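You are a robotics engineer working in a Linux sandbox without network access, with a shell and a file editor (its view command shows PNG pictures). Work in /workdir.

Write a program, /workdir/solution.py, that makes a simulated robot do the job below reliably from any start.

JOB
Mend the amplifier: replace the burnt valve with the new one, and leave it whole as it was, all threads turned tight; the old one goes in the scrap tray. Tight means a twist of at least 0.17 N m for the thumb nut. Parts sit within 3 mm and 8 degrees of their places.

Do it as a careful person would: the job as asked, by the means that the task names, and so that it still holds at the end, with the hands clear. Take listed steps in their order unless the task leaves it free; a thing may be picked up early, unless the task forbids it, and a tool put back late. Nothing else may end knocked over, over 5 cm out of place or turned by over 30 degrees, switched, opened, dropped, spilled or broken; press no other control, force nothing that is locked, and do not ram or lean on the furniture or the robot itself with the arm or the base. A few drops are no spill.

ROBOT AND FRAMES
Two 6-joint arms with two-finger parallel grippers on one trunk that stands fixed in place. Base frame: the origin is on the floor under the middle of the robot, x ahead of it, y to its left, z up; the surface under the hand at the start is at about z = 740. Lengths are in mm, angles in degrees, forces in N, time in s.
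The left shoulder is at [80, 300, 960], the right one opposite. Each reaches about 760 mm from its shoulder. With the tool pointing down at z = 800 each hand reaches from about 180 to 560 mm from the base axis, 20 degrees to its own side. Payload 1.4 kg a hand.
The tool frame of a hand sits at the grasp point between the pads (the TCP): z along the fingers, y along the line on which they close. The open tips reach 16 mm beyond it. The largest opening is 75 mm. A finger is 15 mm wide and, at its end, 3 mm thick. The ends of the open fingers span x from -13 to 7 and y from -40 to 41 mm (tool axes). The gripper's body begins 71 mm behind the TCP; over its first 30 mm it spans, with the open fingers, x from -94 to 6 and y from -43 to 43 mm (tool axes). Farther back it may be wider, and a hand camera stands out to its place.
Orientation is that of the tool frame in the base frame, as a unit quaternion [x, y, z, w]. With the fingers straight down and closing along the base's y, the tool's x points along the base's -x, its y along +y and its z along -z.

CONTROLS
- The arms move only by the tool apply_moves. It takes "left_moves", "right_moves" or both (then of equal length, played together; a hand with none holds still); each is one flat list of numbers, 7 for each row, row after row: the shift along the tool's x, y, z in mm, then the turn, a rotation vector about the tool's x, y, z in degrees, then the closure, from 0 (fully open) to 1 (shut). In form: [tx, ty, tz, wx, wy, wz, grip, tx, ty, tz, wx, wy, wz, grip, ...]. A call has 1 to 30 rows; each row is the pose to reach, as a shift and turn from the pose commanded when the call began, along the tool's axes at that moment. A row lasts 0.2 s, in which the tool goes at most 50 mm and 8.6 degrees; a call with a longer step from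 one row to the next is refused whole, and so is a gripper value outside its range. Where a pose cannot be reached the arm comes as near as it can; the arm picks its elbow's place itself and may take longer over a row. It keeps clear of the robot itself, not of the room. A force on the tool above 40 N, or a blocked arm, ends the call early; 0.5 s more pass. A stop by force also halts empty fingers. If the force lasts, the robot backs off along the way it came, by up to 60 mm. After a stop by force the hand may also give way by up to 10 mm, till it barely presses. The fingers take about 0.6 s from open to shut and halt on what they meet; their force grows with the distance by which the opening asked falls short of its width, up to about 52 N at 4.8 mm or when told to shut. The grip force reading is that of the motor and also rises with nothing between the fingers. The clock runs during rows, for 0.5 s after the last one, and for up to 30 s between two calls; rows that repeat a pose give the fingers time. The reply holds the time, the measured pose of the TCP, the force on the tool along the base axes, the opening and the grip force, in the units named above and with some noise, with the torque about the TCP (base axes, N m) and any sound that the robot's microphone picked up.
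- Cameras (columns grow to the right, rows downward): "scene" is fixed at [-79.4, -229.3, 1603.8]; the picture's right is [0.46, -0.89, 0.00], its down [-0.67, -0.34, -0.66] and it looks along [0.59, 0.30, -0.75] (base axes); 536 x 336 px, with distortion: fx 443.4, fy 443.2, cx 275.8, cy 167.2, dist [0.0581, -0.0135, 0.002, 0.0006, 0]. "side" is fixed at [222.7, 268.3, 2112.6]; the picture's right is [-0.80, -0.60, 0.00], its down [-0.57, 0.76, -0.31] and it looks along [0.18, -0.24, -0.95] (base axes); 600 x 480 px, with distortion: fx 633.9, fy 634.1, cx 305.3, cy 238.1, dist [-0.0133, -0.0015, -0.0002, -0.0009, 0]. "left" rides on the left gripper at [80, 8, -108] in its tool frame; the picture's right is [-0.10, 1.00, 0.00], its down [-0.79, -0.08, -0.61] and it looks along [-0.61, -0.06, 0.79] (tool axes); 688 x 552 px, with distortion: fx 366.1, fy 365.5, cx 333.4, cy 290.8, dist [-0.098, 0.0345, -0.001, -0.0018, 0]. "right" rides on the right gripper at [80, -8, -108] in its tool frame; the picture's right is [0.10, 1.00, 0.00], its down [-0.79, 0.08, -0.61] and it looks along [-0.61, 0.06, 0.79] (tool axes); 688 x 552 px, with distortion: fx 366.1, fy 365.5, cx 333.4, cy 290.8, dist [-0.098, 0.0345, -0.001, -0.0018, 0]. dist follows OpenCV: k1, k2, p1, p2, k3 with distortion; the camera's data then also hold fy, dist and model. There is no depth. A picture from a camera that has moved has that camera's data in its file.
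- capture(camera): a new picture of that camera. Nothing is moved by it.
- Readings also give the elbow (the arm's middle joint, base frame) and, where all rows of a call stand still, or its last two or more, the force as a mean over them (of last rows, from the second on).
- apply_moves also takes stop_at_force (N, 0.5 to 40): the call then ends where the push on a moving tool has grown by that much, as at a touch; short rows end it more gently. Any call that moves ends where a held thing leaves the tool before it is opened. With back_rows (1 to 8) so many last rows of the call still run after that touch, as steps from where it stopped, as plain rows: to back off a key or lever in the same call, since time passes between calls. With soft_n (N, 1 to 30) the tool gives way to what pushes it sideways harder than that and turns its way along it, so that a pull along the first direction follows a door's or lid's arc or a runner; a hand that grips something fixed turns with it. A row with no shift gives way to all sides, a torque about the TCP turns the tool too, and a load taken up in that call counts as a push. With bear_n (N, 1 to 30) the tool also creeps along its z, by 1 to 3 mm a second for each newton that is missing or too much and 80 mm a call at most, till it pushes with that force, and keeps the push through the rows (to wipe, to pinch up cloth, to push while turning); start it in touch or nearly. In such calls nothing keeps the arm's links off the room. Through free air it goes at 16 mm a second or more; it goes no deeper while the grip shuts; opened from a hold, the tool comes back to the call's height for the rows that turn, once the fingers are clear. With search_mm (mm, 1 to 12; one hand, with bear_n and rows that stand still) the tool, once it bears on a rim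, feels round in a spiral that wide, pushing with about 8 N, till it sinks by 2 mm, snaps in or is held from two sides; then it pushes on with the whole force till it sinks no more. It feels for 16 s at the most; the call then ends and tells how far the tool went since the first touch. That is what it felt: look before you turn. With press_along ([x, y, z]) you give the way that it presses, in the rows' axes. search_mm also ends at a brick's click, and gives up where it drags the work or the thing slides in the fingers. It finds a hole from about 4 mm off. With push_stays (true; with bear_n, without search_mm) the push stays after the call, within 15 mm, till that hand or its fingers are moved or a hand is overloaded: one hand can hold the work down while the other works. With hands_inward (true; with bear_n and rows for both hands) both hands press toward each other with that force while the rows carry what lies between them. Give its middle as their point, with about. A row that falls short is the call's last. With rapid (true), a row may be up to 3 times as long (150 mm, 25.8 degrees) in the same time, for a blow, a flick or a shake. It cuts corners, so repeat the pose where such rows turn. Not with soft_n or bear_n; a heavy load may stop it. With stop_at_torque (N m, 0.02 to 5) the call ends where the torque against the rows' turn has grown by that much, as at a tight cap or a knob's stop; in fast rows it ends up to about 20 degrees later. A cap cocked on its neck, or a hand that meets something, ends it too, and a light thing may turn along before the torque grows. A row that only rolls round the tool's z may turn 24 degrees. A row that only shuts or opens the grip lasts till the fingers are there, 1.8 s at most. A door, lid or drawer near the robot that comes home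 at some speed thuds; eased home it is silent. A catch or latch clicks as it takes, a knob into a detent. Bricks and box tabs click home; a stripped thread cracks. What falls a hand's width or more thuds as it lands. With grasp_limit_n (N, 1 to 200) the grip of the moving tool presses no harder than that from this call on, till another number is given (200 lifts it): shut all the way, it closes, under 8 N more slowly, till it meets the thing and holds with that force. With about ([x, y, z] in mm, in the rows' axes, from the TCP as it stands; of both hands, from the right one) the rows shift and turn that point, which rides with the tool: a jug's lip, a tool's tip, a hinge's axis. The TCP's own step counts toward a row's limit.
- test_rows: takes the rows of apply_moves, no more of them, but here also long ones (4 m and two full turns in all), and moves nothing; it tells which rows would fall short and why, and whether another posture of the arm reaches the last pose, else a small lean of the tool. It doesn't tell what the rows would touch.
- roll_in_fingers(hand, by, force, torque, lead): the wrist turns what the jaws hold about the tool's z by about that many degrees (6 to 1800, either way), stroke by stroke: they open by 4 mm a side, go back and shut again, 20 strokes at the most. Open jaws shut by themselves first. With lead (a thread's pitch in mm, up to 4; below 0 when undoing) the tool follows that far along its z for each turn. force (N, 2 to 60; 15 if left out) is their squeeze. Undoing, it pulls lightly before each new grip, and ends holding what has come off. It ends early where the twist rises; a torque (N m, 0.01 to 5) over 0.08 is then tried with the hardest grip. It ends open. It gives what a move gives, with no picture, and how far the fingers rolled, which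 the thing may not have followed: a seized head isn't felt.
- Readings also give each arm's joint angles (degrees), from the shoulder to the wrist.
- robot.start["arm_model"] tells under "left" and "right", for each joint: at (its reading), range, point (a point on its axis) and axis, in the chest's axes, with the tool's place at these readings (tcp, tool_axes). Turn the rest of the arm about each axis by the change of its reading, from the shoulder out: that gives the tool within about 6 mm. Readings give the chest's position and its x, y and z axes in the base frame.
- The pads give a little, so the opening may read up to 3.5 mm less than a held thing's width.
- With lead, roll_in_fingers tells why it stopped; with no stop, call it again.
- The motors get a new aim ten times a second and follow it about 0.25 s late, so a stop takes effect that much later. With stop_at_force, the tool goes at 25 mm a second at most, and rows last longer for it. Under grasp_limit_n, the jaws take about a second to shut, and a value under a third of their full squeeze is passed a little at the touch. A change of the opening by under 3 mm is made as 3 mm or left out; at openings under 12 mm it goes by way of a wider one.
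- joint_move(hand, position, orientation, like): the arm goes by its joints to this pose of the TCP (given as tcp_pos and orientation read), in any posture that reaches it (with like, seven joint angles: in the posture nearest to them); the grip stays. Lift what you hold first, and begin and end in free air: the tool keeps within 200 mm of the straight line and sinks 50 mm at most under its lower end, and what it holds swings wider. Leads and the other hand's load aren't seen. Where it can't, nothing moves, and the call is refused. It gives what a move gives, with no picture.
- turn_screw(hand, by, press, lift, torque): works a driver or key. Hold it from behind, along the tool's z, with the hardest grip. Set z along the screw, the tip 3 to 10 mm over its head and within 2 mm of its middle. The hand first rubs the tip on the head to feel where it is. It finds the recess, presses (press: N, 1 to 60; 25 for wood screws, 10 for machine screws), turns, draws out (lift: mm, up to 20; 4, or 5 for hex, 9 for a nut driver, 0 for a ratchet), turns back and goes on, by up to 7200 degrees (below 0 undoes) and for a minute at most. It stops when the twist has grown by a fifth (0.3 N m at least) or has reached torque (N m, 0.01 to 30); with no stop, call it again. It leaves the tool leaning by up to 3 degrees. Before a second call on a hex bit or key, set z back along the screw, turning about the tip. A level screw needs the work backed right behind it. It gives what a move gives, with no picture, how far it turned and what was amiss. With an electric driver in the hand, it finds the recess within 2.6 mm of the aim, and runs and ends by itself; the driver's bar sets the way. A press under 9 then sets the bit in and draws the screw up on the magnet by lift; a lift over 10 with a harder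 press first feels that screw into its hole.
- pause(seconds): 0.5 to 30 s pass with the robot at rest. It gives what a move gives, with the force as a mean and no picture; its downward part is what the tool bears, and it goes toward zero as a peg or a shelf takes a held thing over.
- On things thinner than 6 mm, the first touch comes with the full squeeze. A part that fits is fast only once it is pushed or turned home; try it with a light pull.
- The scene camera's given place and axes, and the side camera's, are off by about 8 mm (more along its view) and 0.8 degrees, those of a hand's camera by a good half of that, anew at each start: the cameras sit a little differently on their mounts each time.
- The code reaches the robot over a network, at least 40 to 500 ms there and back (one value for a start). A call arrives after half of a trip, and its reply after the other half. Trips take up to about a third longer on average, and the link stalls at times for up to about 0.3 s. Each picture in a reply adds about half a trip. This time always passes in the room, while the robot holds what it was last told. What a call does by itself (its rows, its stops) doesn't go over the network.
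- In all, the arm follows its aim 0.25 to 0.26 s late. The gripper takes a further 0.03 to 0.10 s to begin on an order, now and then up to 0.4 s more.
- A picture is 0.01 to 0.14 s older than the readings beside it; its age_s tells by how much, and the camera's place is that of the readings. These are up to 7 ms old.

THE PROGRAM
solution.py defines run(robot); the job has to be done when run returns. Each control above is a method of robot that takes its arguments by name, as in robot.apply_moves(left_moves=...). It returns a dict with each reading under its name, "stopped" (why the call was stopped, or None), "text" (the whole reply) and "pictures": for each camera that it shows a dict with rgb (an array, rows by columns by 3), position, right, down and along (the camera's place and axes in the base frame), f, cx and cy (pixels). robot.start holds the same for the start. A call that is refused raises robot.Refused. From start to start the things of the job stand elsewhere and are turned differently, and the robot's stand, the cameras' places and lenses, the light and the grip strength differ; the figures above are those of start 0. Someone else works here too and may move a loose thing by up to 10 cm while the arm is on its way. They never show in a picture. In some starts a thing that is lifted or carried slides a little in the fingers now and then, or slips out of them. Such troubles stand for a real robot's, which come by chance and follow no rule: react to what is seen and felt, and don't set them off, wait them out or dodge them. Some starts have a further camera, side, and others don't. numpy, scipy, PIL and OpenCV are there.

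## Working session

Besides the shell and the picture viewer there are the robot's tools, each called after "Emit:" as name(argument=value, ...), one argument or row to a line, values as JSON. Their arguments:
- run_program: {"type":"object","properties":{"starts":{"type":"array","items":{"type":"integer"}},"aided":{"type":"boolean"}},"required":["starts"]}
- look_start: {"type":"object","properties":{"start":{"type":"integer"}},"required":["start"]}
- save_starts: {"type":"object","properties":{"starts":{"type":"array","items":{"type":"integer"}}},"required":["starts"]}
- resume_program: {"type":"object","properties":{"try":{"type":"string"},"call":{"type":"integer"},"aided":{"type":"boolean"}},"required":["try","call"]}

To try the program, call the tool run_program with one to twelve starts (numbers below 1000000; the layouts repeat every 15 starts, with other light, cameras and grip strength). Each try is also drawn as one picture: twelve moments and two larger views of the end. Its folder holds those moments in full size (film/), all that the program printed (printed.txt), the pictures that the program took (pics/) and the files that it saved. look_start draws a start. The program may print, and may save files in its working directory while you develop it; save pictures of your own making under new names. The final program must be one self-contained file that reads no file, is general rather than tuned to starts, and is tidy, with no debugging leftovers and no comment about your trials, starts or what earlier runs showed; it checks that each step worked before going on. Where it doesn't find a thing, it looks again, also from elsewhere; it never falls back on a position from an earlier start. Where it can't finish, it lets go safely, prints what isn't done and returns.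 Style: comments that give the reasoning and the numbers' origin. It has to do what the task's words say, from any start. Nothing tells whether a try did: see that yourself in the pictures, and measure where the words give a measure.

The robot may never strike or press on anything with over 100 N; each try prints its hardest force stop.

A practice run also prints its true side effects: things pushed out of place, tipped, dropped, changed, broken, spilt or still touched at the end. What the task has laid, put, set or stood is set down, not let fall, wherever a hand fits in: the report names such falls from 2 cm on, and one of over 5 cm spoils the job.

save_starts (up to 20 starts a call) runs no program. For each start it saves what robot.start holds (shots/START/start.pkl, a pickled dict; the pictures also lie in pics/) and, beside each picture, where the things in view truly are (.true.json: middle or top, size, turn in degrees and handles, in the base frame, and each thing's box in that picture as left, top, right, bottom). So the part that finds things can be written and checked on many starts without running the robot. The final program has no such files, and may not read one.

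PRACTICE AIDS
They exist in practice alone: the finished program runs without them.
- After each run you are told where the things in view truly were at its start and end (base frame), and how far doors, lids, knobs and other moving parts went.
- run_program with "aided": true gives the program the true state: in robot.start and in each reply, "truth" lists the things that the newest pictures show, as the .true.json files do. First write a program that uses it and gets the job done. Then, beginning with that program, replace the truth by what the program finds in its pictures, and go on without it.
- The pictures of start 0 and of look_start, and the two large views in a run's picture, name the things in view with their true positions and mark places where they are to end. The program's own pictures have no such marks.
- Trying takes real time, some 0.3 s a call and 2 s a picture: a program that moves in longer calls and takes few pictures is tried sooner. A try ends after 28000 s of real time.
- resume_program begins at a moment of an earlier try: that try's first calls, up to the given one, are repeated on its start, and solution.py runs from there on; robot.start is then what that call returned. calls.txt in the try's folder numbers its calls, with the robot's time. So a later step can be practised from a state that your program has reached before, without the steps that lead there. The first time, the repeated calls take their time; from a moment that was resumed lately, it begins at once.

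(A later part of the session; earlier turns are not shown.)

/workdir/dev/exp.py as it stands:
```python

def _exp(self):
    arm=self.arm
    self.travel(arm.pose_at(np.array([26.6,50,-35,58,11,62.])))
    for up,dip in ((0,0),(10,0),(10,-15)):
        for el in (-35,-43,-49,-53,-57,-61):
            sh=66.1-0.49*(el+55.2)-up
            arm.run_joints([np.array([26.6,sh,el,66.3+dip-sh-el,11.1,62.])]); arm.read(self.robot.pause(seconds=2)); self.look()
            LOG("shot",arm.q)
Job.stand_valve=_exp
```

```bash
cd /workdir; cat src/60* src/80* src/90*
```

```text
    # -- the nuts
    # The far nut is out of reach with the fingers straight down, so they are pitched forward and the
    # hand swings about the stud in strokes.

    NUT_POINT = np.array([-0.5, 0, 10])    # between the tips, which then stay 2.5 mm above the cage
    NUT_PITCH = 20
    NUT_FORCE = 25

    def nut_hold(self, head, yaw):
        return tool_at(head, attitude(self.outward(head) + yaw, self.NUT_PITCH), self.NUT_POINT)

    def swing(self, head):
        """Half the widest stroke that the joints allow."""
        for half in range(90, 20, -5):
            poses = [self.nut_hold(head + dz * UP, yaw) for yaw in np.linspace(-half, half, 9) for dz in (0, 35)]
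            if slack(self.arm.joints_for(poses)).min() > 4:
                return half
        raise Trouble("a nut is out of reach")

    def sweep(self, head, start, end, lift=lambda share: 0):
        """Poses of a stroke; lift gives the height over the head for each share of it."""
        shares = np.linspace(0, 1, int(abs(end - start) / 7.5) + 2)[1:]
        return [self.nut_hold(head + lift(s) * UP, start + s * (end - start)) for s in shares]

    def reach_nut(self, nut, end):
        """Bring the open fingers round a nut on its stud, at one end (1 or -1) of the strokes.
        Returns the nut's head and the yaw there."""
        head = apply(nut.pose, NUT_HEAD)
        yaw = end * self.swing(head)
        self.arm.open_to(nut.opening)
        self.travel(self.nut_hold(head + 35 * UP, yaw))
        view = self.look()
        nut.pose = self.near_chassis(view, apply(inv(self.amp), head)) @ inv(self.amp) @ nut.pose
        if found := self.match(view, [nut], [0.4, 0.4, 1, 0, 0, 0], head):
            nut.pose = found.motion @ nut.pose
        head = apply(nut.pose, NUT_HEAD)
        self.arm.approach(self.nut_hold(head, yaw), self.NUT_POINT, level=1.5, turn=3)
        return head, yaw

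    def grip_nut(self, nut, force):
        if abs(self.arm.grip(force) - nut.width) > 2.5:
            raise Trouble("the fingers missed a nut")

    def swing_back(self, nut, head, yaw):
        """Open and go back to the stroke's start, a little higher so that the tips don't drag."""
        self.arm.open_to(nut.opening)
        self.arm.follow(self.sweep(head, -yaw, yaw, lambda s: min(4, 20 * (1 - s))))
        self.arm.settle(self.nut_hold(head, yaw), self.NUT_POINT, level=2, height=3, turn=3, tries=3)

    def comes_off(self, head, start, end):
        """A stroke that ends with a pull of 9 mm.  On its thread the nut lets the hand follow by 3."""
        arm = self.arm
        low = np.r_[head[:2], apply(arm.pose, self.NUT_POINT)[2]]
        pull = [self.nut_hold(low + dz * UP, end) for dz in (3, 6, 9)]
        arm.follow(self.sweep(low, start, end) + pull, learn=False)
        LOG("stroke", apply(arm.pose, self.NUT_POINT) - low, arm.opening)
        return apply(arm.pose, self.NUT_POINT)[2] > low[2] + 5

    def unscrew(self, nut):
        head, yaw = self.reach_nut(nut, -1)
        # The thread has a pitch of 1 mm and lets go after a little over six turns.
        for _ in range(9 * 180 // -yaw):
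            self.grip_nut(nut, self.NUT_FORCE)
            if self.comes_off(head, yaw, -yaw):
                nut.pose = frame(apply(self.arm.pose, self.NUT_POINT) - NUT_HEAD)
                self.take(nut)
                self.seats = [nut.pose]
                return self.rise(20)
            head[2] -= yaw / 180
            nut.pose = raised(nut.pose, -yaw / 180)
            self.swing_back(nut, head, yaw)
        raise Trouble("a nut doesn't come off")

    def pick_nut(self, nut):
        if nut not in self.things:
            self.locate(nut)
        holds = turned(np.eye(4), 10) @ tool_at(NUT_HEAD, attitude(0, self.NUT_PITCH), self.NUT_POINT)
        self.pick(nut, holds[self.rate(nut.pose @ holds, nut, 30).argmax()], 40, turn=0)
        self.rise(25)

    def remove_nut(self, nut, side):
        if self.seated(nut, self.stud(side)):
            self.unscrew(nut)
        elif not self.held:
            self.pick_nut(nut)
        self.check_grasp()
        rests = [frame(p) for p in apply(self.amp, NUT_RESTS)
                 if all(norm(p - other.pose[:3, 3]) > 40 for other in self.nuts if other is not nut)]
        self.set_down(self.best_place(nut, self.grasp, turned(rests, 10), 30)[1])
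        self.confirm(nut, 2, 0)
        LOG("  parked", TRUE(self, nut))

    def start_nut(self, nut, side):
        """Take a nut from where it waits, slip it over a stud and turn it onto the thread."""
        arm = self.arm
        if not self.held:
            self.pick_nut(nut)
        seat = raised(self.stud(side), THREAD)
        seat = seat @ placed(0, 0, self.outward(seat[:, 3]) + 180 - bearing((seat @ inv(self.grasp))[:2, 0]))
        self.travel(raised(seat, STUD_LEAD + 25) @ inv(self.grasp))
        arm.line(raised(seat, STUD_LEAD + 14) @ inv(self.grasp), step=3)
        view = self.check_grasp(plain=0)
        seat = self.near_chassis(view, (side * STUD_X, 0, STUD_TOP)) @ inv(self.amp) @ seat
        self.insert(seat, STUD_LEAD, (0, 0, 0), play=0.8)
        self.lower(seat)
        head, end = apply(arm.pose, self.NUT_POINT), -self.swing(apply(seat, NUT_HEAD))
        arm.follow(self.sweep(head, 0, end + 5), learn=False)
        self.press(-nut.weight)
        if self.comes_off(head, end + 5, end):
            raise Trouble("a nut doesn't take the thread")
        self.let_go()
        nut.pose = raised(self.stud(side), THREAD + end / 360)
        self.back_off()

    def screw_down(self, nut):
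        """Run a nut down and tighten it, till the twist is 0.28 N m above that of the free strokes.
        That is the 0.17 N m asked for and well over twice the scatter of the joints' friction.
        The fingers slip round the knurled head at about 0.01 N m for each newton of grip, which
        limits the twist; it swells and ebbs every 30 degrees, so it is read every 8."""
        arm = self.arm
        head, yaw = self.reach_nut(nut, 1)
        free, force, down = [], 40, self.amp[2, 3] + CAGE_TOP
        for _ in range(10 * 180 // yaw):
            near = nut.pose[2, 3] < down + 2 and len(free) >= 3
            self.grip_nut(nut, force if near else 20)
            marks = np.r_[yaw, np.arange(32 * near, -1, -8) - yaw]
            for start, end in zip(marks, marks[1:]):
                arm.follow(self.sweep(head, start, end), learn=False)
                if not near:
                    free.append(arm.twist)
                twist = arm.twist - np.median(free)
                LOG("  down", end, force, nut.pose[2, 3], apply(arm.pose, self.NUT_POINT) - head, arm.opening, twist, TRUE(self, nut))
                if near and twist >= 0.28:
                    arm.relax()
                    arm.open_to(nut.opening)
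                    nut.pose = raised(nut.pose, down - nut.pose[2, 3])
                    self.back_off()
                    return print("a nut is tight at %.2f N m" % twist)
                force += 2 * (near and twist > 0.1)
            drop = min(yaw / 180, nut.pose[2, 3] - down)
            head[2] -= drop
            nut.pose = raised(nut.pose, -drop)
            self.swing_back(nut, head, yaw)
        raise Trouble("a nut doesn't get tight")

    def replace_nut(self, nut, side):
        if not self.seated(nut, self.stud(side)):
            self.start_nut(nut, side)
        self.screw_down(nut)

    # -- the cage
    # Its lower edge has to rise 109 mm to clear the studs.

    CAGE_LIFT = 125

    def cage_holds(self):
        tilts = np.array([(end, pitch, lean) for end in (0, 180) for pitch in range(-10, 51, 10) for lean in range(-30, 31, 10)])
        holds = [tool_at(HANDLE, attitude(*tilt), (-2, 0, 6)) for tilt in tilts]
        return np.array(holds)[:, None], norm(tilts[:, 1:] * (1, 1.5), axis=1) / 150

    def cage_places(self):
        """Free places in front of the amplifier; the narrower, the more they cost."""
        places = np.array([self.room @ placed(x, y, yaw, TABLE - DECK) for x in range(-150, 200, 25)
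                           for y in range(-270, -100, 20) for yaw in range(-60, 61, 15)])
        gaps = self.free_places(self.cage, places)
        LOG("  cage places", np.sort(gaps)[::-1][[0, 20, 100]])
        good = np.argsort(-gaps)[:150]
        good = good[gaps[good] > 20]
        if not len(good):
            raise Trouble("no room for the cage")
        return places[good], np.maximum(60 - gaps[good], 0) / 60

    def carry_cage(self, place):
        """Straight up from where it is, and level across to above a place."""
        arm, top = self.arm, self.amp[2, 3] + self.CAGE_LIFT
        start = arm.pose @ self.grasp
        arm.line(raised(start, top - start[2, 3]) @ inv(self.grasp), step=7, learn=False)
        arm.line(raised(place, top - place[2, 3]) @ inv(self.grasp), step=15, learn=False)

    def remove_cage(self):
        cage, lifts = self.cage, (self.CAGE_LIFT, self.CAGE_LIFT + DECK - TABLE)
        if self.seated(cage, self.amp):
            self.note_bare(self.view_of(apply(self.room, (0, -190, TABLE)), reach=(260, 360)))
            places, costs = self.cage_places()
            merit, hold = self.best_hold(cage, *self.cage_holds(), places, lifts, costs)
            if merit < -0.9:
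                raise Trouble("no grip on the cage")
            self.pick(cage, hold, 50, turn=0.6)
        elif not self.held:
            return self.locate(cage)
        places, costs = self.cage_places()
        place = self.best_place(cage, self.grasp, places, lifts[1], costs)[1]
        LOG("  cage place", apply(inv(self.amp), place[:3, 3]), wrap(bearing(place[:2, 0]) - bearing(self.amp[:2, 0])))
        self.carry_cage(place)
        self.arm.line(raised(place, 30) @ inv(self.grasp), step=15, learn=False)
        self.set_down(place)
        self.confirm(cage, 2, 1)
        LOG("  parked", TRUE(self, cage))

    def replace_cage(self):
        cage, arm = self.cage, self.arm
        if self.seated(cage, self.amp):
            return self.confirm(cage, 1, 0.3)
        if not self.held:
            if cage not in self.things:
                self.locate(cage)
            lifts = self.CAGE_LIFT + DECK - TABLE, self.CAGE_LIFT
            merit, hold = self.best_hold(cage, *self.cage_holds(), self.amp[None], lifts)
            if merit < -0.9:
                raise Trouble("no grip on the cage")
            # The cage will hide the chassis, so measure that first, from where the hand is going to be.
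            arm.open_to(FULL_OPENING)
            self.travel(raised(self.amp, 25) @ hold)
            self.shift_amplifier(self.near_chassis(self.look(), (0, 0, 850)))
            self.pick(cage, hold, 50, turn=1)
        self.carry_cage(self.amp)
        self.check_grasp()
        entry = STUD_TOP - CAGE_TOP + 2
        arm.line(raised(self.amp, entry + 12) @ inv(self.grasp), step=6, learn=False)
        self.check_grasp(plain=0)
        self.insert(self.amp, entry, CAGE_TOP * UP, turn=0.35)
        self.lower(self.amp, 4, within=3)
        self.let_go()
        cage.pose = self.amp
        self.back_off()
        self.confirm(cage, 1, 0.3)
        cage.pose = self.amp
        LOG("  cage on", TRUE(self, cage))

    # -- when something goes wrong

    def recover(self, missing):
        """Get the hand free, and stop trusting the place of what has gone missing."""
        arm, thing = self.arm, self.held
        if thing and abs(arm.opening - thing.width) > 3.5:
            # If it slipped out over a seat, it is most likely back in that; the next grip will tell.
            thing.pose = arm.pose @ self.grasp
            below = [seat for seat in self.seats if norm((apply(seat, thing.middle) - apply(thing.pose, thing.middle))[:2]) < 6]
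            self.press(0)
            self.held, arm.load, missing = None, [], None if below else thing
            if below:
                thing.pose = below[-1]
        elif thing:
            # What doesn't follow a pull of 20 mm (8 N) is fast in a socket or on a thread.
            low = arm.pose
            self.press(-thing.weight)
            if slack(arm.joints_for(raised(low, 20))) > 0:
                self.rise(20, step=4)
                if arm.pose[2, 3] < low[2, 3] + 8:
                    self.let_go()
        if not self.held:
            arm.relax()
            arm.open_to(max(arm.opening, 36))
            self.back_off()
        if missing is self.chassis or missing is self.stand:
            if not self.held:
                self.locate_amplifier() if missing is self.chassis else self.locate(self.stand)
        elif missing and missing is not self.held:
            self.forget(missing)

    def put_down(self):
        """Leave the held thing on a free part of the table."""
        thing = self.held
        pose = lying if "valve" in thing.name else lambda *place: placed(*place, TABLE - DECK * (thing is self.cage))
        places = np.array([pose(*apply(self.room, (x, y, 0))[:2], yaw)
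                           for x in range(-300, 130, 30) for y in range(-260, -80, 30) for yaw in range(0, 360, 20)])
        places = places[np.argsort(-self.free_places(thing, places))[:200]]
        if "valve" in thing.name:
            places = turned(places, 15)
        merit, place = self.best_place(thing, self.grasp, places, 30)
        if merit < -0.9:
            raise Trouble("no place for the %s" % thing.name)
        self.set_down(place)

    def clear_hand(self):
        if self.held:
            self.put_down()
        self.travel(frame((280, 300 * SIDE[self.arm.hand], 985), attitude(0, 10)))

    def steps(self):
        nuts = list(zip(self.nuts, (1, -1)))
        return [("finding the amplifier", self.find_work), ("measuring the arm", self.calibrate),
                ("finding the loose parts", self.survey), ("standing the new valve", self.stand_valve),
                *[("taking off a nut", partial(self.remove_nut, *nut)) for nut in nuts],
                ("taking off the cage", self.remove_cage), ("scrapping the burnt valve", self.scrap_valve),
                ("fitting the new valve", self.fit_valve), ("putting back the cage", self.replace_cage),
                *[("screwing on a nut", partial(self.replace_nut, *nut)) for nut in nuts],
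                ("clearing the hand", self.clear_hand)]

    def attempt(self, name, step, tries=6):
        """Each step can be begun anew from whatever state a failed try has left."""
        for _ in range(tries):
            try:
                trouble, self.trouble = self.trouble, None
                if trouble and self.things:
                    self.recover(getattr(trouble, "missing", None))
                step()
                return True
            except (Trouble, ValueError, IndexError) as trouble:    # the last two: nothing to choose from
                self.trouble = trouble
                print("%s: %s" % (name, trouble))
        return False


def run(robot):
    job = Job(robot)
    steps = job.steps()
    for number, (name, step) in enumerate(steps):
        if not job.attempt(name, step):
            print("NOT DONE: " + "; ".join(name for name, _ in steps[number:]))
            if job.arm:
                job.attempt("clearing the hand", job.clear_hand, 3)
            return
    print("The amplifier is mended.")
```

```bash
cd /workdir; cat dev/wrap.py; cat build.py; cat dev/lg.sh; ls runs | tail -12
```

```text
# ======== development wrapper
import pickle as _pk, os as _os, time as _time, traceback as _tb
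np.set_printoptions(precision=2, suppress=True, linewidth=200)
_W = dict(n=0, quiet=False, t=0, f=None, shown=0, truth=None)
def LOG(*a):
    if _W["f"] is None: _W["f"] = open("log.txt", "w")
    a = [round(float(x), 2) if isinstance(x, (float, np.floating)) else x for x in a]
    print("[%d %.0fs]" % (_W["n"], _W["t"]), *a, file=_W["f"], flush=True)
def TRUTH(name):
    return [t for t in _W["truth"] or [] if name in t["name"]]
def MINE(job):
    if "M" not in _W:
        c = [t for t in job.robot.start["truth"] if t["name"] == "valve cage"][0]
        M = job.room @ inv(placed(*c["centre"][:2], c["yaw"]))
        if not job.things: return M
        _W["M"] = M
    return _W["M"]
def TRUE(job, thing):
    """truth minus belief of a thing's centre, and both tilts"""
    name, centre = {"cage": ("valve cage", (0, 0, 860)), "nut": ("thumb nut", (0, 0, 7))}.get(thing.name, (thing.name, (0, 0, 32)))
    pose = job.arm.pose @ job.grasp if job.held is thing else thing.pose
    ts = [t for t in _W["truth"] or [] if name in t["name"] and "centre" in t]
    if not ts: return None
    off = lambda t: apply(MINE(job), t["centre"]) - apply(pose, centre)
    t = min(ts, key=lambda t: norm(off(t)))
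    return "off %s z %d tilt %s/%.1f yaw %d/%d" % (off(t).round(1), t["centre"][2], t.get("tilt"), between(pose[:3, 2], UP), t["yaw"], bearing(pose[:2, 0]))
def SHOW(tag, view, found, *more):
    im = cv2.LUT(view.rgb[..., ::-1].copy(), (255 * (np.arange(256) / 255) ** .7).astype(np.uint8))
    cv2.drawContours(im, cv2.findContours(view.hidden, cv2.RETR_LIST, cv2.CHAIN_APPROX_SIMPLE)[0], -1, (120, 60, 0), 1)
    for f in (found,) + more:
        if f:
            for p, w, s in zip(view.project(apply(f.motion, f.outline.points)), f.weights, f.seen):
                if s: cv2.circle(im, tuple(np.int32(p * 16)), 10, (0, 255, 0) if w > .25 else (255, 0, 255), -1, cv2.LINE_AA, 4)
    _os.makedirs("dbg", exist_ok=True); _W["shown"] += 1
    if found:
        px = view.project(apply(found.motion, found.outline.points)); c = (px.min(0) + px.max(0)) / 2; h = max((px.max(0) - px.min(0)).max() / 2 + 25, 60); k = 230 / h
        z = cv2.warpAffine(cv2.LUT(view.rgb[..., ::-1].copy(), (255 * (np.arange(256) / 255) ** .7).astype(np.uint8)), np.array([[k, 0, (h - c[0]) * k], [0, k, (h - c[1]) * k]]), (460, 460), flags=cv2.INTER_CUBIC)
        for p, w, s in zip((px - c + h) * k, found.weights, found.seen):
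            if s: cv2.circle(z, tuple(np.int32(p * 16)), 16, (0, 255, 0) if w > .25 else (255, 0, 255), -1, cv2.LINE_AA, 4)
        cv2.putText(z, "%d %s %.2f" % (_W["n"], tag, found.quality), (3, 14), 0, .5, (0, 255, 255)); cv2.imwrite("dbg/z%04d_%03d.jpg" % (_W["n"], _W["shown"]), z, [1, 93])
    cv2.imwrite("dbg/%04d_%03d_%s.jpg" % (_W["n"], _W["shown"], tag), im, [1, 93])
def _watch(job, r):
    import copy
    arm = copy.copy(job.arm); arm.read(r); pose = arm.pose; last = _W.setdefault("last", {})
    for t in r["truth"]:
        if "centre" not in t or t["name"] == "leaflet": continue
        c = apply(MINE(job), t["centre"]).round(1); name = t["name"]
        near = norm(c - pose[:3, 3]) < (90 if "cage" in name else 60)
        mine = job.held is not None and job.held.name in name and near
        if name == "thumb nut":
            mine = mine and norm(c - pose[:3, 3]) < 25
            if mine: name = "held nut"
            else:
                old = last.setdefault("nuts", [])
                if len(old) > 1 and not near and not any(norm(c - o) < 9 for o in old): LOG("EVENT nut at", c, "tilt", t.get("tilt"))
                old.append(c) if not any(norm(c - o) < 2 for o in old) else None
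                continue
        rel = apply(inv(pose), c)
        if name in last:
            n, c0, rel0, mine0, near0, t0 = last[name]
            if mine and mine0 and _W["n"] - n < 4:
                if norm(rel - rel0) > 3 and arm.closure == 1: LOG("EVENT slide", name, (rel - rel0).round(1), "z", c[2], "tilt", t0.get("tilt"), t.get("tilt"))
            elif name != "held nut" and not mine0 and not mine and norm(c - c0) > (12 if near or near0 else 3): LOG("EVENT moved", name, c0, c, t0.get("yaw"), t.get("yaw"), "since", n, "hand", pose[:3, 3].round())
            elif name != "held nut" and mine0 and not mine and norm(c - c0) > 19: LOG("EVENT fell", name, c0, c, t.get("tilt"))
        last[name] = (_W["n"], c, rel, mine, near, t)
class _Done(BaseException): pass
class _Robot:
    def __init__(s, robot, replay=None):
        s.robot, s.log = robot, []
        s.old = _pk.load(open("/workdir/runs/%s/log.pkl" % replay, "rb")) if replay else None
        s.start = s.old["start"] if replay else robot.start
        s.Refused = robot.Refused if robot else RuntimeError
        _W["truth"] = s.start.get("truth")
    def __getattr__(s, name):
        def call(**kw):
            _W["n"] += 1
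            if s.robot is None:
                if _W["n"] > len(s.old["log"]): raise _Done()
                e = s.old["log"][_W["n"] - 1]
                if e["name"] != name: LOG("replay differs", e["name"], name); raise _Done()
                r = e["r"]
            else:
                try: r = getattr(s.robot, name)(**kw)
                except s.Refused as x: r = dict(refused=str(x))
            s.log.append(dict(name=name, kw=kw, r=r))
            if "refused" in r: LOG("REFUSED", name, r["refused"]); raise s.Refused(r["refused"])
            _W["t"] = r.get("time", _W["t"]); _W["truth"] = r.get("truth", _W["truth"])
            x = [l for l in r["text"].split("\n") if not l.startswith(("left_", "right_", "chest", "time", "taken")) and "joints allow" not in l]
            if x: LOG("  TEXT", name, x)
            if "left_tcp_pos" in r and r.get("truth") and _W.get("job") and _W["job"].things: _watch(_W["job"], r)
            return r
        return call
def _freeze(job):
    seen = {}
    def f(x):
        if isinstance(x, (Arm, Thing)):
            if id(x) not in seen:
                seen[id(x)] = None
                seen[id(x)] = (type(x).__name__, {k: f(v) for k, v in x.__dict__.items() if k not in ("robot", "fixed_edges")})
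            return ("@", id(x))
        if isinstance(x, list): return [f(v) for v in x]
        if isinstance(x, dict): return {k: f(v) for k, v in x.items() if k != "pictures"}
        return x
    return dict(job=f({k: v for k, v in job.__dict__.items() if k != "robot"}), seen=seen, n=_W["n"])
def _thaw(job, st):
    objs = {i: Arm(job.robot, d["hand"]) if c == "Arm" else Thing(d["name"], d["pose"]) for i, (c, d) in st["seen"].items()}
    def f(x):
        if isinstance(x, tuple) and len(x) == 2 and isinstance(x[0], str) and x[0] == "@": return objs[x[1]]
        if isinstance(x, list): return [f(v) for v in x]
        if isinstance(x, dict): return {k: f(v) for k, v in x.items()}
        return x
    for i, (c, d) in st["seen"].items(): objs[i].__dict__.update({k: f(v) for k, v in d.items() if c == "Arm" or k not in MODELS[d["name"]]})
    for o in objs.values():
        if isinstance(o, Arm): o.robot = job.robot
    job.__dict__.update(f(st["job"])); _W["n"] = st["n"]
_run, _steps, _look = run, Job.steps, Job.look
def _save(job, tag):
    _pk.dump(dict(_freeze(job), k=_W["k"]), open("state_%s.pkl" % tag, "wb"))
def _marked_look(job):
    if "k" in _W: _save(job, "c%d" % _W["n"])
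    return _look(job)
Job.look = _marked_look
def run(robot, replay=REPLAY, first=UPTO):
    if replay and "," in replay:
        i = [x.split("_")[1] for x in replay.split(",")].index(_os.path.basename(_os.getcwd()).split("_")[1])
        replay, first = replay.split(",")[i], (str(first).split(",") * 20)[i]
    r = _Robot(robot, replay); t = _time.time()
    def steps(job):
        _W["job"] = job
        def marked(k, name, step):
            def go():
                _W["k"] = k
                if k not in done:
                    done.add(k); _save(job, k); LOG("STEP", k, name, "call", _W["n"], "real", _time.time() - t)
                try: step()
                except Trouble as x: LOG("TROUBLE", x, [f.name for f in _tb.extract_tb(x.__traceback__)][1:]); raise
                except Exception: LOG("CRASH", _tb.format_exc()); raise
            return name, go
        begin = 0
        if replay and str(first) != "0":
            st = _pk.load(open("/workdir/runs/%s/state_%s.pkl" % (replay, first), "rb"))
            _thaw(job, st); r.log = r.old["log"][:_W["n"]]; begin = st["k"] if "k" in st else int(first)
            _W["truth"] = r.log[-1]["r"].get("truth")
        done = set()
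        return [marked(k, *s) for k, s in enumerate(_steps(job))][begin:LAST]
    Job.steps = steps
    try: _run(r)
    except _Done: LOG("replay ends")
    except Trouble as x: print(x)
    except Exception: LOG(_tb.format_exc()); print(_tb.format_exc()[-600:])
    finally:
        LOG("real time", _time.time() - t)
        if robot: _pk.dump(dict(start=r.start, log=r.log), open("log.pkl", "wb"))
"""build.py [RUN K [LAST]] -> dev solution.py (restoring RUN's state before step K; RUN '-' = none); build.py final ; build.py off RUN K -> offline replay in /workdir/off"""
import sys,glob,ast,os,shutil,pickle
src=''.join(open(f).read() for f in sorted(glob.glob('/workdir/src/*.py')))
a=sys.argv[1:]
def dev(rep,k,last=99): return src+(open('/workdir/dev/exp.py').read() if os.environ.get('EXP') else '')+open('/workdir/dev/wrap.py').read().replace('REPLAY',repr(rep)).replace('UPTO',repr(k)).replace('LAST',str(last))
if a[:1]==['final']:
    lines=src.split('\n');drop=set()
    for n in ast.walk(ast.parse(src)):
        if isinstance(n,ast.Expr) and isinstance(n.value,ast.Call) and getattr(n.value.func,'id','') in('LOG','SHOW'): drop|=set(range(n.lineno-1,n.end_lineno))
    out='\n'.join(l for i,l in enumerate(lines) if i not in drop);ast.parse(out);assert 'TRUTH' not in out and 'TRUE(' not in out
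    open('/workdir/solution.py','w').write(out)
elif a[:1]==['off']:
    shutil.rmtree('/workdir/off',ignore_errors=True);os.makedirs('/workdir/off');os.chdir('/workdir/off')
    open('off.py','w').write(dev(a[1],a[2] if a[2:] else 0));import runpy;runpy.run_path('off.py')['run'](None)
else:
    rep=a[0] if a and a[0]!='-' else None
    open('/workdir/solution.py','w').write(dev(rep,a[1] if a else 0,int(a[2]) if a[2:] else 99))
    for r,k in zip(rep.split(','),a[1].split(',')*20) if rep else []: print('resume',r,'call',pickle.load(open('/workdir/runs/%s/state_%s.pkl'%(r,k),'rb'))['n'])
open('/workdir/dev/sol.py','w').write(dev(None,0))
#!/bin/bash
# lg.sh RUNPREFIX [from-step] : filtered logs
for d in /workdir/runs/$1*; do echo "=== $(basename $d)"; awk -v k="${2:-0}" '/STEP/{if($4>=k)p=1} p' $d/log.txt | grep -v -e ' cal ' -e '    x ' -e settle -e stroke -e tips $3 | sed 's/np.float64//g; s/array//g; s/  */ /g' | cut -c1-${W:-190}; done
032_start3
032_start7
032_start8
033_start11
034_start11
035_start1
036_start15
036_start16
036_start18
036_start19
036_start22
036_start26
```

```bash
cd /workdir; W=210 dev/lg.sh 036_start19 6 "-e down" | head -60; W=210 dev/lg.sh 036_start22 6 "-e down" | head -40
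```

```text
=== 036_start19
[228 616s] STEP 6 taking off the cage call 228 real 352.04
[231 621s] cage places [80.73 61.6 40. ]
[231 621s] hold cage 0.74 (([ 0.93, -2.14, 923.88]), ([ 0.17, 0.34, -0.93]))
[235 627s] match cage (0.56, 157, ([-0.46, -0.28, -0.13, -0.03, -0.03, -0.01]), 0.7)
[238 633s] grip cage 9.6
[238 633s] cage places [80.73 61.6 40. ]
[238 633s] cage place [ 75. -170. -56.] -15.0
[239 635s] TEXT apply_moves ['stopped in row 7 (left hand): the held thing left the tool; the commanded pose is now the measured one']
[239 635s] TROUBLE the arm stopped: stopped in row 7 (left hand): the held thing left the tool; the commanded pose is now the measured one ['remove_cage', 'carry_cage', 'line', 'follow', 'run_joints', 'send', '
[245 642s] spot cage None
[247 646s] spot cage None
[249 648s] spot cage None
[251 651s] spot cage None
[253 656s] spot cage None
[255 660s] spot cage None
[257 663s] spot cage None
[260 668s] spot cage None
[262 671s] spot cage None
[262 671s] TROUBLE the cage is nowhere to be seen ['remove_cage', 'locate', 'find']
[267 678s] spot cage None
[269 681s] spot cage None
[271 684s] spot cage None
[273 688s] spot cage None
[275 693s] spot cage None
[277 696s] spot cage None
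[279 699s] spot cage None
[282 706s] spot cage None
[284 709s] spot cage None
[284 709s] TROUBLE the cage is nowhere to be seen ['remove_cage', 'locate', 'find']
[289 716s] spot cage None
[291 720s] spot cage None
[293 722s] spot cage None
[295 726s] spot cage None
[297 729s] spot cage None
[299 732s] spot cage None
[301 736s] spot cage None
[304 742s] spot cage None
[306 745s] spot cage None
[306 745s] TROUBLE the cage is nowhere to be seen ['remove_cage', 'locate', 'find']
[311 752s] spot cage None
[313 756s] spot cage None
[315 759s] spot cage None
[318 764s] spot cage (([ 64.45, 105.44]), 178, 0.06)
[320 769s] spot cage None
[322 772s] spot cage None
[324 776s] spot cage None
[326 780s] TEXT apply_moves ['stops so far: 1, the hardest at 40 N', 'stopped in row 4 (left hand): the force on the tool passed its limit at 40 N (the readings are from after the stop); the commanded pose is n
[327 780s] REFUSED joint_move it found no way there; nothing moved
[327 780s] TROUBLE the cage is nowhere to be seen ['remove_cage', 'locate', 'find']
[328 780s] REFUSED joint_move it found no way there; nothing moved
[329 780s] REFUSED joint_move it found no way there; nothing moved
[330 780s] REFUSED joint_move it found no way there; nothing moved
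[331 780s] REFUSED joint_move it found no way there; nothing moved
[331 780s] real time 426.93
=== 036_start22
[254 647s] STEP 6 taking off the cage call 254 real 364.47
[257 654s] cage places [66.36 52. 28. ]
[257 654s] hold cage 0.79 (([ 4.73, -0. , 922.2 ]), ([-0.5 , 0. , -0.87]))
[260 659s] match cage (0.64, 218, ([-0.03, -0.44, 0.32, -0.03, -0.02, -0. ]), 0.3)
[263 664s] grip cage 9.5
[263 664s] cage places [66.36 52. 28. ]
[263 664s] cage place [ -25. -170. -56.] 0.0
[264 666s] TEXT apply_moves ['stopped in row 6 (right hand): the held thing left the tool; the commanded pose is now the measured one']
[264 666s] TROUBLE the arm stopped: stopped in row 6 (right hand): the held thing left the tool; the commanded pose is now the measured one ['remove_cage', 'carry_cage', 'line', 'follow', 'run_joints', 'send', 
[270 676s] spot cage None
[272 679s] spot cage None
[274 682s] spot cage None
[277 687s] spot cage None
[279 689s] spot cage None
[281 692s] spot cage None
[283 695s] spot cage (([ 225.29, -202.09]), -135, 0.1)
[285 700s] spot cage None
[287 702s] spot cage None
[287 702s] TROUBLE the cage is nowhere to be seen ['remove_cage', 'locate', 'find']
[292 709s] spot cage (([126.28, 5.06]), -180, (0.08))
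[294 714s] spot cage None
[296 716s] spot cage None
[298 719s] spot cage None
[300 722s] spot cage None
[302 725s] spot cage None
[304 728s] spot cage (([ 195.17, -228.76]), -135, 0.15)
[306 736s] spot cage None
[308 739s] spot cage None
[308 739s] TROUBLE the cage is nowhere to be seen ['remove_cage', 'locate', 'find']
[313 745s] spot cage None
[315 748s] spot cage None
[317 751s] spot cage None
[320 755s] spot cage (([127.17, 25.78]), -180, 0.1)
[322 761s] spot cage None
[324 763s] spot cage None
[326 766s] spot cage (([ 231.08, -194.99]), -135, (0.15))
[328 774s] spot cage None
[330 777s] spot cage None
[330 777s] TROUBLE the cage is nowhere to be seen ['remove_cage', 'locate', 'find']
```

```bash
cd /workdir; W=200 dev/lg.sh 036_start26 8 "-e down" | head -150
```

```text
=== 036_start26
[271 648s] STEP 8 fitting the new valve call 271 real 359.32
[274 652s] match new valve (0.23, 40, ([-0.75, 0.14, -0.4 , 0. , -0.03, 0. ]), 1.0)
[274 652s] line 206 0.13 116 False
[277 659s] match new valve (0.25, 58, ([-0.24, -0.45, 0.04, 0.03, -0.01, 0. ]), 0.5)
[277 659s] line 5 0.02 116 True
[279 665s] match new valve (0.25, 58, ([-0.38, 1.64, -0.35, -0.06, 0.03, 0. ]), 1.8)
[279 665s] line 212 1.25 116 True
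[279 665s] line noted off [-0.8 -2.7 -0.7] z 792 tilt 0/0.0 yaw -177/-178
[279 665s] hold new valve 0.67 (([ 4.64, -3.37, 53.93]), ([-0.4 , 0.29, -0.87]))
[282 668s] match new valve (0.23, 46, ([ 0.57, -0.26, 0.17, -0. , -0.02, 0. ]), 0.7)
[288 677s] grip new valve 27.9
[290 680s] match new valve (0.43, 60, ([-2.66, 1.97, 1.83, -0.24, -0.47, 0.01]), 1.2)
[290 680s] truth off [-2.1 -3. -2.9] z 812 tilt 0/0.1 yaw -177/-178
[291 684s] EVENT slide new valve [-0.6 3.6 -1.7] z 970.0 tilt 0 23
[294 688s] match new valve (0.37, 48, ([-0.23, -0.4 , -0.79, 0.42, -2.7 , -0.03]), 1.3)
[294 688s] truth off [-0.4 -0.8 -0.1] z 851 tilt 0/0.5 yaw -135/-134
[294 688s] line 350 0.36 116 False
[294 688s] line noted off [-0.4 -0.8 -0.1] z 851 tilt 0/0.5 yaw -135/-134
[294 688s] match chassis (0.41, 185, ([ 0.24, 0.62, 0.12, -0.01, -0.08, -0.03]), 1.1)
[301 700s] peck [0. 0.] [-0.72 -0.59 13.63] [-0.98 -0.53 10.44] [-1.72 -0.55 9.38] off [-0. -0.1 1.5] z 842 tilt 0/0.6 yaw -125/-135
[307 709s] peck [0.61 0.23] [ 0.11 -0.09 13.8 ] [-0.94 -0.19 10.29] [-1.54 -0.43 9.31] off [-0.1 -0.2 1.6] z 842 tilt 0/0.5 yaw -125/-135
[308 711s] EVENT slide new valve [2.3 0.2 2. ] z 844.0 tilt 0 0
[313 718s] peck [1.24 0.28] [ 1.52 0.2 14.64] [ 6.6 2.27 13.01] [ 7.55 2.89 12.43] off [0.2 0.1 1.5] z 845 tilt 2/1.6 yaw -125/-135
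[322 732s] peck [-0.99 -0.56] [-1.16 -0.27 16.12] [-1.04 -0.46 10.41] [-1.59 -0.53 9.23] off [0.4 0.1 1.7] z 842 tilt 1/0.3 yaw -125/-135
[328 741s] peck [-0.34 -0.16] [-0.21 -0.31 13.75] [-0.78 -0.57 10.29] [-1.29 -0.56 9.47] off [-0.3 -0.1 1.4] z 842 tilt 0/0.3 yaw -125/-134
[332 747s] peck [0.57 0.11] [ 0.32 0.13 14.5 ] [ 5.5 2.15 13.17] [ 5.98 2.39 12.41] off [ 0.5 -0.6 1.5] z 845 tilt 1/1.2 yaw -125/-134
[333 749s] EVENT slide new valve [2.4 0.6 1.7] z 845.0 tilt 1 1
[338 757s] peck [-1.33 -0.65] [-0.91 -0.63 16. ] [-0.67 -0.59 10.38] [-1.47 -0.66 9.28] off [0.1 0.1 1.6] z 842 tilt 0/0.1 yaw -125/-134
[339 759s] EVENT slide new valve [ 3. -0.7 1.5] z 844.0 tilt 0 0
[342 763s] peck [-0.49 -0.31] [-0.79 -0.45 14.41] [-0.87 -0.52 10.36] [-1.26 -0.56 9.34] off [-0.2 -0. 1.5] z 842 tilt 0/0.2 yaw -125/-134
[349 774s] peck [0.14 0.2 ] [ 0.38 0.1 15.32] [-0.5 -0.19 10.31] [-1.45 -0.55 9.34] off [-0.2 0. 1.5] z 842 tilt 0/0.3 yaw -126/-135
[354 782s] peck [1.08 0.18] [ 0.92 -0.25 14.45] [ 5.56 1.62 13.25] [ 5.96 1.84 12.37] off [-0.4 -0.1 1.5] z 845 tilt 1/1.2 yaw -128/-134
[360 791s] peck [-0.71 -0.54] [-0.57 -1.02 15.19] [-0.19 -0.97 10.29] [-0.75 -0.99 9.58] off [-0.4 -0.6 1.3] z 842 tilt 0/0.2 yaw -128/-134
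[366 800s] peck [-0.08 0.01] [-0.39 -0.23 14.29] [-0.37 -0.4 10.41] [-1.07 -0.29 9.7 ] off [-0.4 -0.2 1.2] z 842 tilt 0/0.1 yaw -129/-135
[370 807s] peck [0.45 0.27] [-0.07 0.27 13.92] [-0.39 0.11 10.43] [-1.04 -0.15 9.54] off [-0.4 -0.4 1.3] z 842 tilt 0/0.1 yaw -128/-134
[378 818s] peck [1.15 0.42] [ 0.33 -0.17 13.57] [-0.4 -0.9 10.1] [-1.11 -0.99 9.07] off [-0.4 -0.6 1.8] z 842 tilt 0/0.3 yaw -129/-135
[379 820s] EVENT slide new valve [1.9 0. 2.4] z 844.0 tilt 0 0
[384 828s] peck [1.58 0.75] [ 1.42 0.19 14.83] [ 5.46 1.9 13.3 ] [ 7.27 2.88 12.58] off [ 0.4 -0.9 1.3] z 845 tilt 1/1.4 yaw -129/-135
[385 829s] EVENT slide new valve [2.7 0.2 1.9] z 845.0 tilt 1 1
[389 836s] peck [-0.07 -0.04] [ 0.37 0.09 16.15] [-0.31 -0.23 10.2 ] [-0.99 -0.44 9.37] off [-0.2 -0. 1.5] z 842 tilt 0/0.3 yaw -128/-134
[395 846s] peck [0.83 0.31] [ 0.53 -0.2 13.75] [-0.33 -0.57 10.44] [-0.87 -0.26 9.61] off [ 0.4 -0.3 1.3] z 842 tilt 0/0.3 yaw -129/-134
[403 857s] peck [1.44 0.53] [ 0.64 0.16 13.96] [-0.29 -0.15 10.59] [-0.87 -0.21 9.47] off [ 0.1 -0.4 1.4] z 842 tilt 1/0.6 yaw -129/-135
[411 869s] peck [1.84 0.89] [ 0.42 0.12 13.54] [-0.1 -0.11 10.54] [-0.74 -0.24 9.53] off [ 0.3 -0.2 1.4] z 842 tilt 1/0.1 yaw -129/-135
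[417 879s] peck [2.16 0.68] [ 1.76 0.33 15.59] [ 6.52 2.33 13.3 ] [ 5.89 2.5 12.39] off [ 0.3 -0.7 1.5] z 845 tilt 1/0.9 yaw -129/-135
[423 888s] peck [ 0.09 -0.19] [-0.21 -0.53 14.83] [-0.01 -0.47 10.57] [-0.63 -0.35 9.61] off [-0.6 -0.1 1.3] z 842 tilt 0/0.2 yaw -129/-135
[431 900s] peck [0.68 0.06] [-0.57 -0.43 15.4 ] [-0.06 -0.28 10.47] [-0.64 -0.41 9.63] off [-0.7 -0.1 1.3] z 842 tilt 1/0.0 yaw -129/-135
[436 908s] peck [0.9 0.42] [ 0.88 -0.03 14.35] [ 1.2 0.27 13.15] [ 0.77 0.36 12.4 ] off [ 0. -0.8 1.5] z 845 tilt 0/0.2 yaw -129/-135
[443 918s] peck [-0.14 1.69] [-0.09 1.36 14.14] [ 2.64 2.55 13.23] [ 2.32 2.69 12.51] off [-0.3 -0.8 1.4] z 845 tilt 1/0.7 yaw -129/-135
[449 928s] peck [-1.22 1.34] [-1.75 1.29 15. ] [ 2.67 3.04 13.13] [ 2.3 3.78 12.29] off [ 0. -0.9 1.6] z 845 tilt 1/1.0 yaw -129/-134
[454 936s] peck [-2.4 0.9] [-2.83 0.88 16.26] [ 2.02 2.79 13.12] [ 1.96 2.96 12.35] off [-0.5 -0.2 1.5] z 845 tilt 1/1.1 yaw -129/-134
[459 944s] peck [-1.28 -1.93] [-1.03 -1.54 14.71] [ 0.01 -1.15 10.1 ] [-0.48 -1.26 8.95] off [-0.6 -0.2 1.9] z 842 tilt 0/0.3 yaw -129/-134
[464 952s] peck [-0.29 -1.51] [-0.63 -1.84 15.19] [ 0.32 -1.52 10.31] [-0.12 -1.4 9.7 ] off [-0.1 -0.2 1.2] z 842 tilt 0/0.3 yaw -128/-134
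[469 959s] peck [ 0.35 -1.24] [-0.14 -1.29 14.03] [ 0.05 -1.25 10.37] [-0.4 -1.16 9.35] off [-0.8 -0.4 1.5] z 842 tilt 0/0.2 yaw -128/-134
[477 971s] peck [-1.22 1.54] [-1.2 0.9 14.15] [-0.27 0.12 9.67] [-0.68 -0.03 9.02] off [-0.5 -0.6 0.9] z 841 tilt 0/0.3 yaw -129/-135
[478 973s] TROUBLE the new valve doesn't go in ['fit_valve', 'insert']
[482 978s] match new valve (0.38, 33, ([-0.41, -0.16, -0.46, 0.62, -1.1 , 0.01]), 0.5)
[482 978s] truth off [-1.1 0.1 0.6] z 855 tilt 1/0.1 yaw -129/-134
[482 978s] line 0 0.29 116 False
[482 978s] match chassis (0.44, 153, ([-0.05, -0.49, 0.43, 0.14, -0. , -0.02]), 1.4)
[486 986s] peck [0. 0.] [-0.01 -0.01 15.51] [ 1.09 0.02 10.36] [ 0.46 -0.24 9.08] off [-0.3 -1.3 1.5] z 842 tilt 0/0.2 yaw -129/-134
[491 994s] peck [-1.19 -0.01] [-1.32 -0.49 14.29] [ 0.83 -0.34 10.07] [ 0.61 -0.63 8.52] off [-0.2 -1.8 1. ] z 841 tilt 0/0.5 yaw -130/-135
[496 1002s] peck [-2.12 0.18] [-2.13 0.28 14.75] [ 1.69 1.78 12.83] [ 1.82 2.07 12.13] off [-0.3 -1.1 1.4] z 845 tilt 1/0.9 yaw -129/-134
[503 1013s] peck [-3.2 -0.39] [-3.04 -0.34 14.9 ] [ 0.58 1.08 12.89] [ 1.7 1.84 11.98] off [ 0.2 -0.8 1.6] z 845 tilt 1/1.4 yaw -129/-134
[504 1014s] EVENT slide new valve [2.6 0.5 1.7] z 845.0 tilt 1 1
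[507 1019s] peck [-3.77 -0.95] [-3.8 -1.1 14.86] [-0.67 0.12 12.86] [-0.96 0.45 12.1 ] off [-0.6 -0.5 1.5] z 845 tilt 1/0.8 yaw -129/-134
[513 1028s] peck [-3.91 -2.31] [-3.99 -2.31 15.13] [-0.35 -0.9 12.92] [ 0.75 -1.19 9.19] off [ 0.2 -0. 1.4] z 842 tilt 1/1.2 yaw -129/-134
[520 1039s] peck [-4.95 -2.2 ] [-4.97 -2.45 14.44] [-0.86 -0.84 13.01] [-1.18 -0.8 11.99] off [-0.1 -0.2 1.6] z 845 tilt 1/1.1 yaw -130/-135
[526 1048s] peck [-4.32 0.39] [-4.27 0.75 14.46] [-1.53 1.85 12.7 ] [-0.07 2.52 12.15] off [-0.1 -0.5 1.4] z 845 tilt 1/1.3 yaw -129/-134
[530 1055s] peck [-5.74 -1.25] [-5.62 -1.32 15.67] [-1.4 0.43 13. ] [-0.58 1.18 12.15] off [-0.5 -0.1 1.4] z 845 tilt 1/1.4 yaw -129/-134
[535 1062s] peck [-1.13 -1.45] [-0.85 -0.98 15.68] [ 1.19 -1.51 9.99] [ 1. -1.46 9.07] off [-0.6 -0. 1.5] z 842 tilt 0/0.5 yaw -129/-134
[544 1076s] peck [-0.49 -0.66] [-0.57 -1.14 15.05] [ 1.5 -1.06 10.23] [ 0.93 -1.64 8.12] off [0.3 0.1 1.4] z 841 tilt 1/0.3 yaw -130/-135
[545 1078s] EVENT slide new valve [ 2.6 -0.3 1.6] z 844.0 tilt 1 1
[551 1087s] peck [-5.13 -1.43] [-5.2 -1.76 15.2 ] [-2.13 -0.41 12.97] [-2.47 -0.17 11.97] off [-0. -0.9 1.6] z 845 tilt 1/0.8 yaw -130/-135
[555 1094s] peck [-0.05 -0.55] [-0.6 -0.69 14.16] [ 1.67 -1.36 10.41] [ 1.08 -1.68 8.5 ] off [0.1 0.2 1.1] z 841 tilt 1/0.2 yaw -130/-135
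[561 1103s] peck [0.16 0.04] [-0.2 -0.19 14.3 ] [ 1.36 0.43 12.7 ] [ 0.82 0.43 12.16] off [-0.7 -0.7 1.4] z 845 tilt 1/0.2 yaw -130/-135
[567 1112s] peck [-3.68 -2.62] [-3.77 -2.9 15.21] [ 0.26 -1.24 12.86] [ 1.37 -1.35 8.81] off [-0.8 -0.1 0.8] z 841 tilt 0/0.8 yaw -130/-134
[573 1122s] peck [-4.42 -3.14] [-4.81 -3.45 15.46] [-1.95 -2.39 12.76] [-2.02 -2.25 12.16] off [-0.4 0.1 1.4] z 845 tilt 1/0.8 yaw -130/-135
[578 1130s] peck [ 0.11 -0.71] [-0.14 -1.11 14.42] [ 1.75 -1.22 9.62] [ 1.34 -1.32 8.04] off [-0.1 -1.1 1.5] z 841 tilt 1/0.3 yaw -130/-135
[584 1139s] peck [ 0.51 -0.03] [ 0.26 -0.28 14.36] [ 1.73 0.34 12.77] [ 1.16 0.45 12.13] off [-1. -0.6 1.4] z 845 tilt 1/0.5 yaw -130/-135
[589 1147s] peck [ 1.17 -0.07] [ 1.06 -0.1 15.21] [ 1.91 -0.95 9.75] [ 1.48 -1.05 8.21] off [-0.3 -0.4 1.4] z 841 tilt 1/0.2 yaw -130/-135
[596 1158s] peck [1.66 0.5 ] [ 2.03 0.23 14.42] [ 2.14 -1.08 9.38] [ 1.49 -1.15 7.89] off [-0.3 -0.3 1.7] z 841 tilt 1/0.2 yaw -130/-135
[597 1160s] EVENT slide new valve [ 2.8 -0.4 1.7] z 844.0 tilt 1 1
[603 1169s] peck [2.26 1.28] [ 1.99 0.94 14.82] [ 4.48 2.01 12.85] [ 4.75 2.59 12.07] off [-0.2 -0.5 1.5] z 845 tilt 1/1.1 yaw -130/-135
[607 1175s] peck [1.66 0.39] [ 1.59 0.14 14.59] [ 2.14 0.41 12.47] [ 1.56 0.25 11.96] off [-0.5 -0.6 1.6] z 845 tilt 1/0.2 yaw -130/-135
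[612 1183s] peck [-3.92 1.07] [-4.22 0.57 14.12] [-1.32 1.86 12.82] [-0.59 2.73 12.17] off [ 0.3 -0.8 1.4] z 845 tilt 1/1.0 yaw -130/-134
[616 1190s] peck [-2.36 -3.62] [-2.01 -3.36 16.05] [ 2.05 -1.87 11.14] [ 1.86 -1.84 8.51] off [-1.1 -0.3 1.1] z 841 tilt 1/1.1 yaw -130/-135
[622 1200s] peck [-3.24 -3.97] [-3.13 -4.14 14.39] [ 0.01 -2.93 12.94] [-0.35 -2.72 12.05] off [-1. -0.5 1.5] z 845 tilt 1/0.9 yaw -130/-135
[629 1210s] peck [-5.9 -0.06] [-6.08 -0.29 14.75] [-3.02 0.92 12.88] [-3.08 1.14 12.2 ] off [-0.4 -0. 1.4] z 845 tilt 1/1.0 yaw -130/-135
[637 1222s] peck [-6.47 -2.37] [-6.96 -2.67 14.6 ] [-3.63 -0.68 12.81] [-3.64 -0.34 12.02] off [-0.8 -0.9 1.5] z 845 tilt 1/0.8 yaw -130/-134
[642 1230s] peck [ 0.39 -0.97] [ 0.7 -1.14 15.41] [ 1.94 -1.3 9.87] [ 1.58 -1.73 8.04] off [-0.4 0.3 1.5] z 841 tilt 1/0.2 yaw -130/-135
[648 1240s] peck [ 1.13 -0.32] [ 0.96 -0.63 14.98] [ 1.85 -0.73 9.73] [ 1.53 -0.86 7.75] off [-0.6 -0.5 1.8] z 841 tilt 2/0.2 yaw -131/-135
[653 1248s] peck [ 1.97 -0.2 ] [ 1.6 -0.22 15.08] [ 2.26 -0.77 9.49] [ 1.48 -0.99 7.94] off [-0.4 -0.4 1.6] z 841 tilt 2/0.1 yaw -130/-135
[654 1250s] TROUBLE the new valve doesn't go in ['fit_valve', 'insert']
[658 1255s] match new valve (0.34, 29, ([-0.33, -0.08, -0.41, 0.4 , -0.6 , 0. ]), 0.5)
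[658 1255s] truth off [-1.2 -1.4 -0.1] z 854 tilt 2/0.1 yaw -130/-135
[658 1255s] line 37 0.03 116 True
[658 1255s] match chassis (0.42, 147, ([-0.01, 0.66, 0.33, 0.06, 0.01, 0.02]), 1.3)
[662 1263s] peck [0. 0.] [ 0.15 0.04 14.81] [ 2.1 -0.54 10.04] [ 1.74 -0.58 8.14] off [-0.3 -1.1 1.5] z 841 tilt 1/0.4 yaw -130/-135
[669 1274s] peck [-1.03 0.23] [-1.11 0.05 15.46] [-0.56 0.24 12.82] [-1.19 0.44 11.97] off [-0.6 -0.8 1.7] z 845 tilt 2/0.3 yaw -130/-135
[678 1287s] peck [-0.19 0.56] [-0.52 0.27 15.68] [ 2.23 -0.36 10.2 ] [ 1.69 -0.64 2.85] off [-0. -0.7 0.8] z 835 tilt 1/0.7 yaw -131/-135
[680 1290s] push 8 [ 0.42 -1.04 -1.76 0.16 -0.38 -1.34] [0.1, 0.4, 12.4] 27.0 off [ 0.9 -0.4 2.4] z 832 tilt 1/0.4 yaw -132/-136
[681 1292s] EVENT slide new valve [-5.7 -0.8 -1.6] z 832.0 tilt 1 1
[681 1292s] push 15 [-4.26 -1.54 -5.98 0.13 0.44 -1.27] [-0.4, -0.4, 19.7] 27.0 off [5.2 0.1 6.6] z 832 tilt 1/0.5 yaw -132/-136
[682 1294s] TEXT apply_moves ['heard: snap']
[682 1294s] EVENT slide new valve [-4.1 -0.4 -3. ] z 831.0 tilt 1 1
[682 1294s] push 20 [ -7.97 -1.88 -11.52 0.05 1.3 -1.14] [-0.6, 0.3, 23.4] 27.0 off [ 7.4 0.4 11.2] z 831 tilt 1/1.3 yaw -132/-136
[683 1295s] EVENT slide new valve [11.4 1.5 4.6] z 831.0 tilt 1 0
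[685 1299s] STEP 9 putting back the cage call 685 real 700.75
[685 1299s] hold cage 0.81 (([ 3.93, -0. , 922.95]), ([-0.34, 0. , -0.94]))
[688 1302s] match chassis (0.32, 160, ([ 1.08, -0.12, -0.3 , 0.13, -0. , 0.02]), 1.0)
[691 1305s] match cage (0.43, 162, ([-0.22, 0.07, 0.4 , 0.17, -0.23, 0.03]), 0.5)
[694 1310s] grip cage 9.3
[697 1320s] match cage (0.47, 128, ([-0.06, 0.05, -0.96, 0.08, -0.08, -0.08]), 1.3)
[697 1320s] truth off [-0.4 -0.1 -0.7] z 984 tilt 0/0.2 yaw -135/-134
[699 1324s] match cage (0.55, 141, ([-0.09, 0.01, -0.92, 0.06, -0.06, -0.07]), 1.4)
[699 1324s] truth off [-0.5 -0.2 -1.3] z 881 tilt 0/0.3 yaw -135/-134
[706 1335s] peck [0. 0.] [ 0.27 0.04 19.52] [ 2.19 0.82 17.14] [ 1.76 0.93 15.8 ] off [-0.9 -0.9 1.5] z 877 tilt 0/0.4 yaw -135/-134
[707 1337s] EVENT slide valve cage [1.6 1. 2.5] z 878.0 tilt 0 0
[714 1347s] peck [-1.02 -0.31] [-0.69 -0.25 19. ] [-0.01 0.01 14.07] [-1.62 -0.64 1.33] off [-0.1 -0.1 -0. ] z 861 tilt 1/0.7 yaw -135/-134
[715 1348s] lower [-16.25 -3.2 -0.82 -0.17 0.91 -0.04] [0.4, 1.1, 9.5] off [ 0.5 -0.2 1.2] z 860 tilt 0/0.9 yaw -135/-134
[719 1352s] match cage (0.55, 201, ([-1.07, -0.75, 0.9 , -0. , -0.03, -0.05]), 1.4)
[719 1352s] cage on off [-2.1 -0.9 0.3] z 860 tilt 0/0.1 yaw -135/-134
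[719 1352s] STEP 10 screwing on a nut call 719 real 726.94
[722 1356s] match nut (0.38, 47, ([-2.12, -0.79, 0.36, 0.02, -0.01, 0. ]), 2.6)
[725 1362s] grip nut 22.6
[727 1366s] TEXT apply_moves ['stopped in row 5 (right hand): the held thing left the tool; the commanded pose is now the measured one']
[727 1366s] EVENT nut at [ 427.5 -201.9 805. ] tilt 18
[727 1366s] TROUBLE the arm stopped: stopped in row 5 (right hand): the held thing left the tool; the commanded pose is now the measured one ['replace_nut', 'start_nut', 'travel', 'travel', 'run_joint
[733 1374s] CRASH Traceback (most recent call last):
 File "solution.py", line 2288, in go
 try: step()
 ~~~~^^
 File "solution.py", line 1985, in replace_nut
 self.start_nut(nut, side)
 ~~~~~~~~~~~~~~^^^^^^^^^^^
 File "solution.py", line 1934, in start_nut
 self.pick_nut(nut)
 ~~~~~~~~~~~~~^^^^^
 File "solution.py", line 1913, in pick_nut
 self.locate(nut)
 ~~~~~~~~~~~^^^^^
 File "solution.py", line 1277, in locate
 if (pose := self.spot(view, thing)) is None:
 ~~~~~~~~~^^^^^^^^^^^^^
 File "solution.py", line 1238, in spot
 pose, footprint, height, turns, coloured = SOUGHT[thing.name]
 ~~~~~~^^^^^^^^^^^^
KeyError: 'nut'
```

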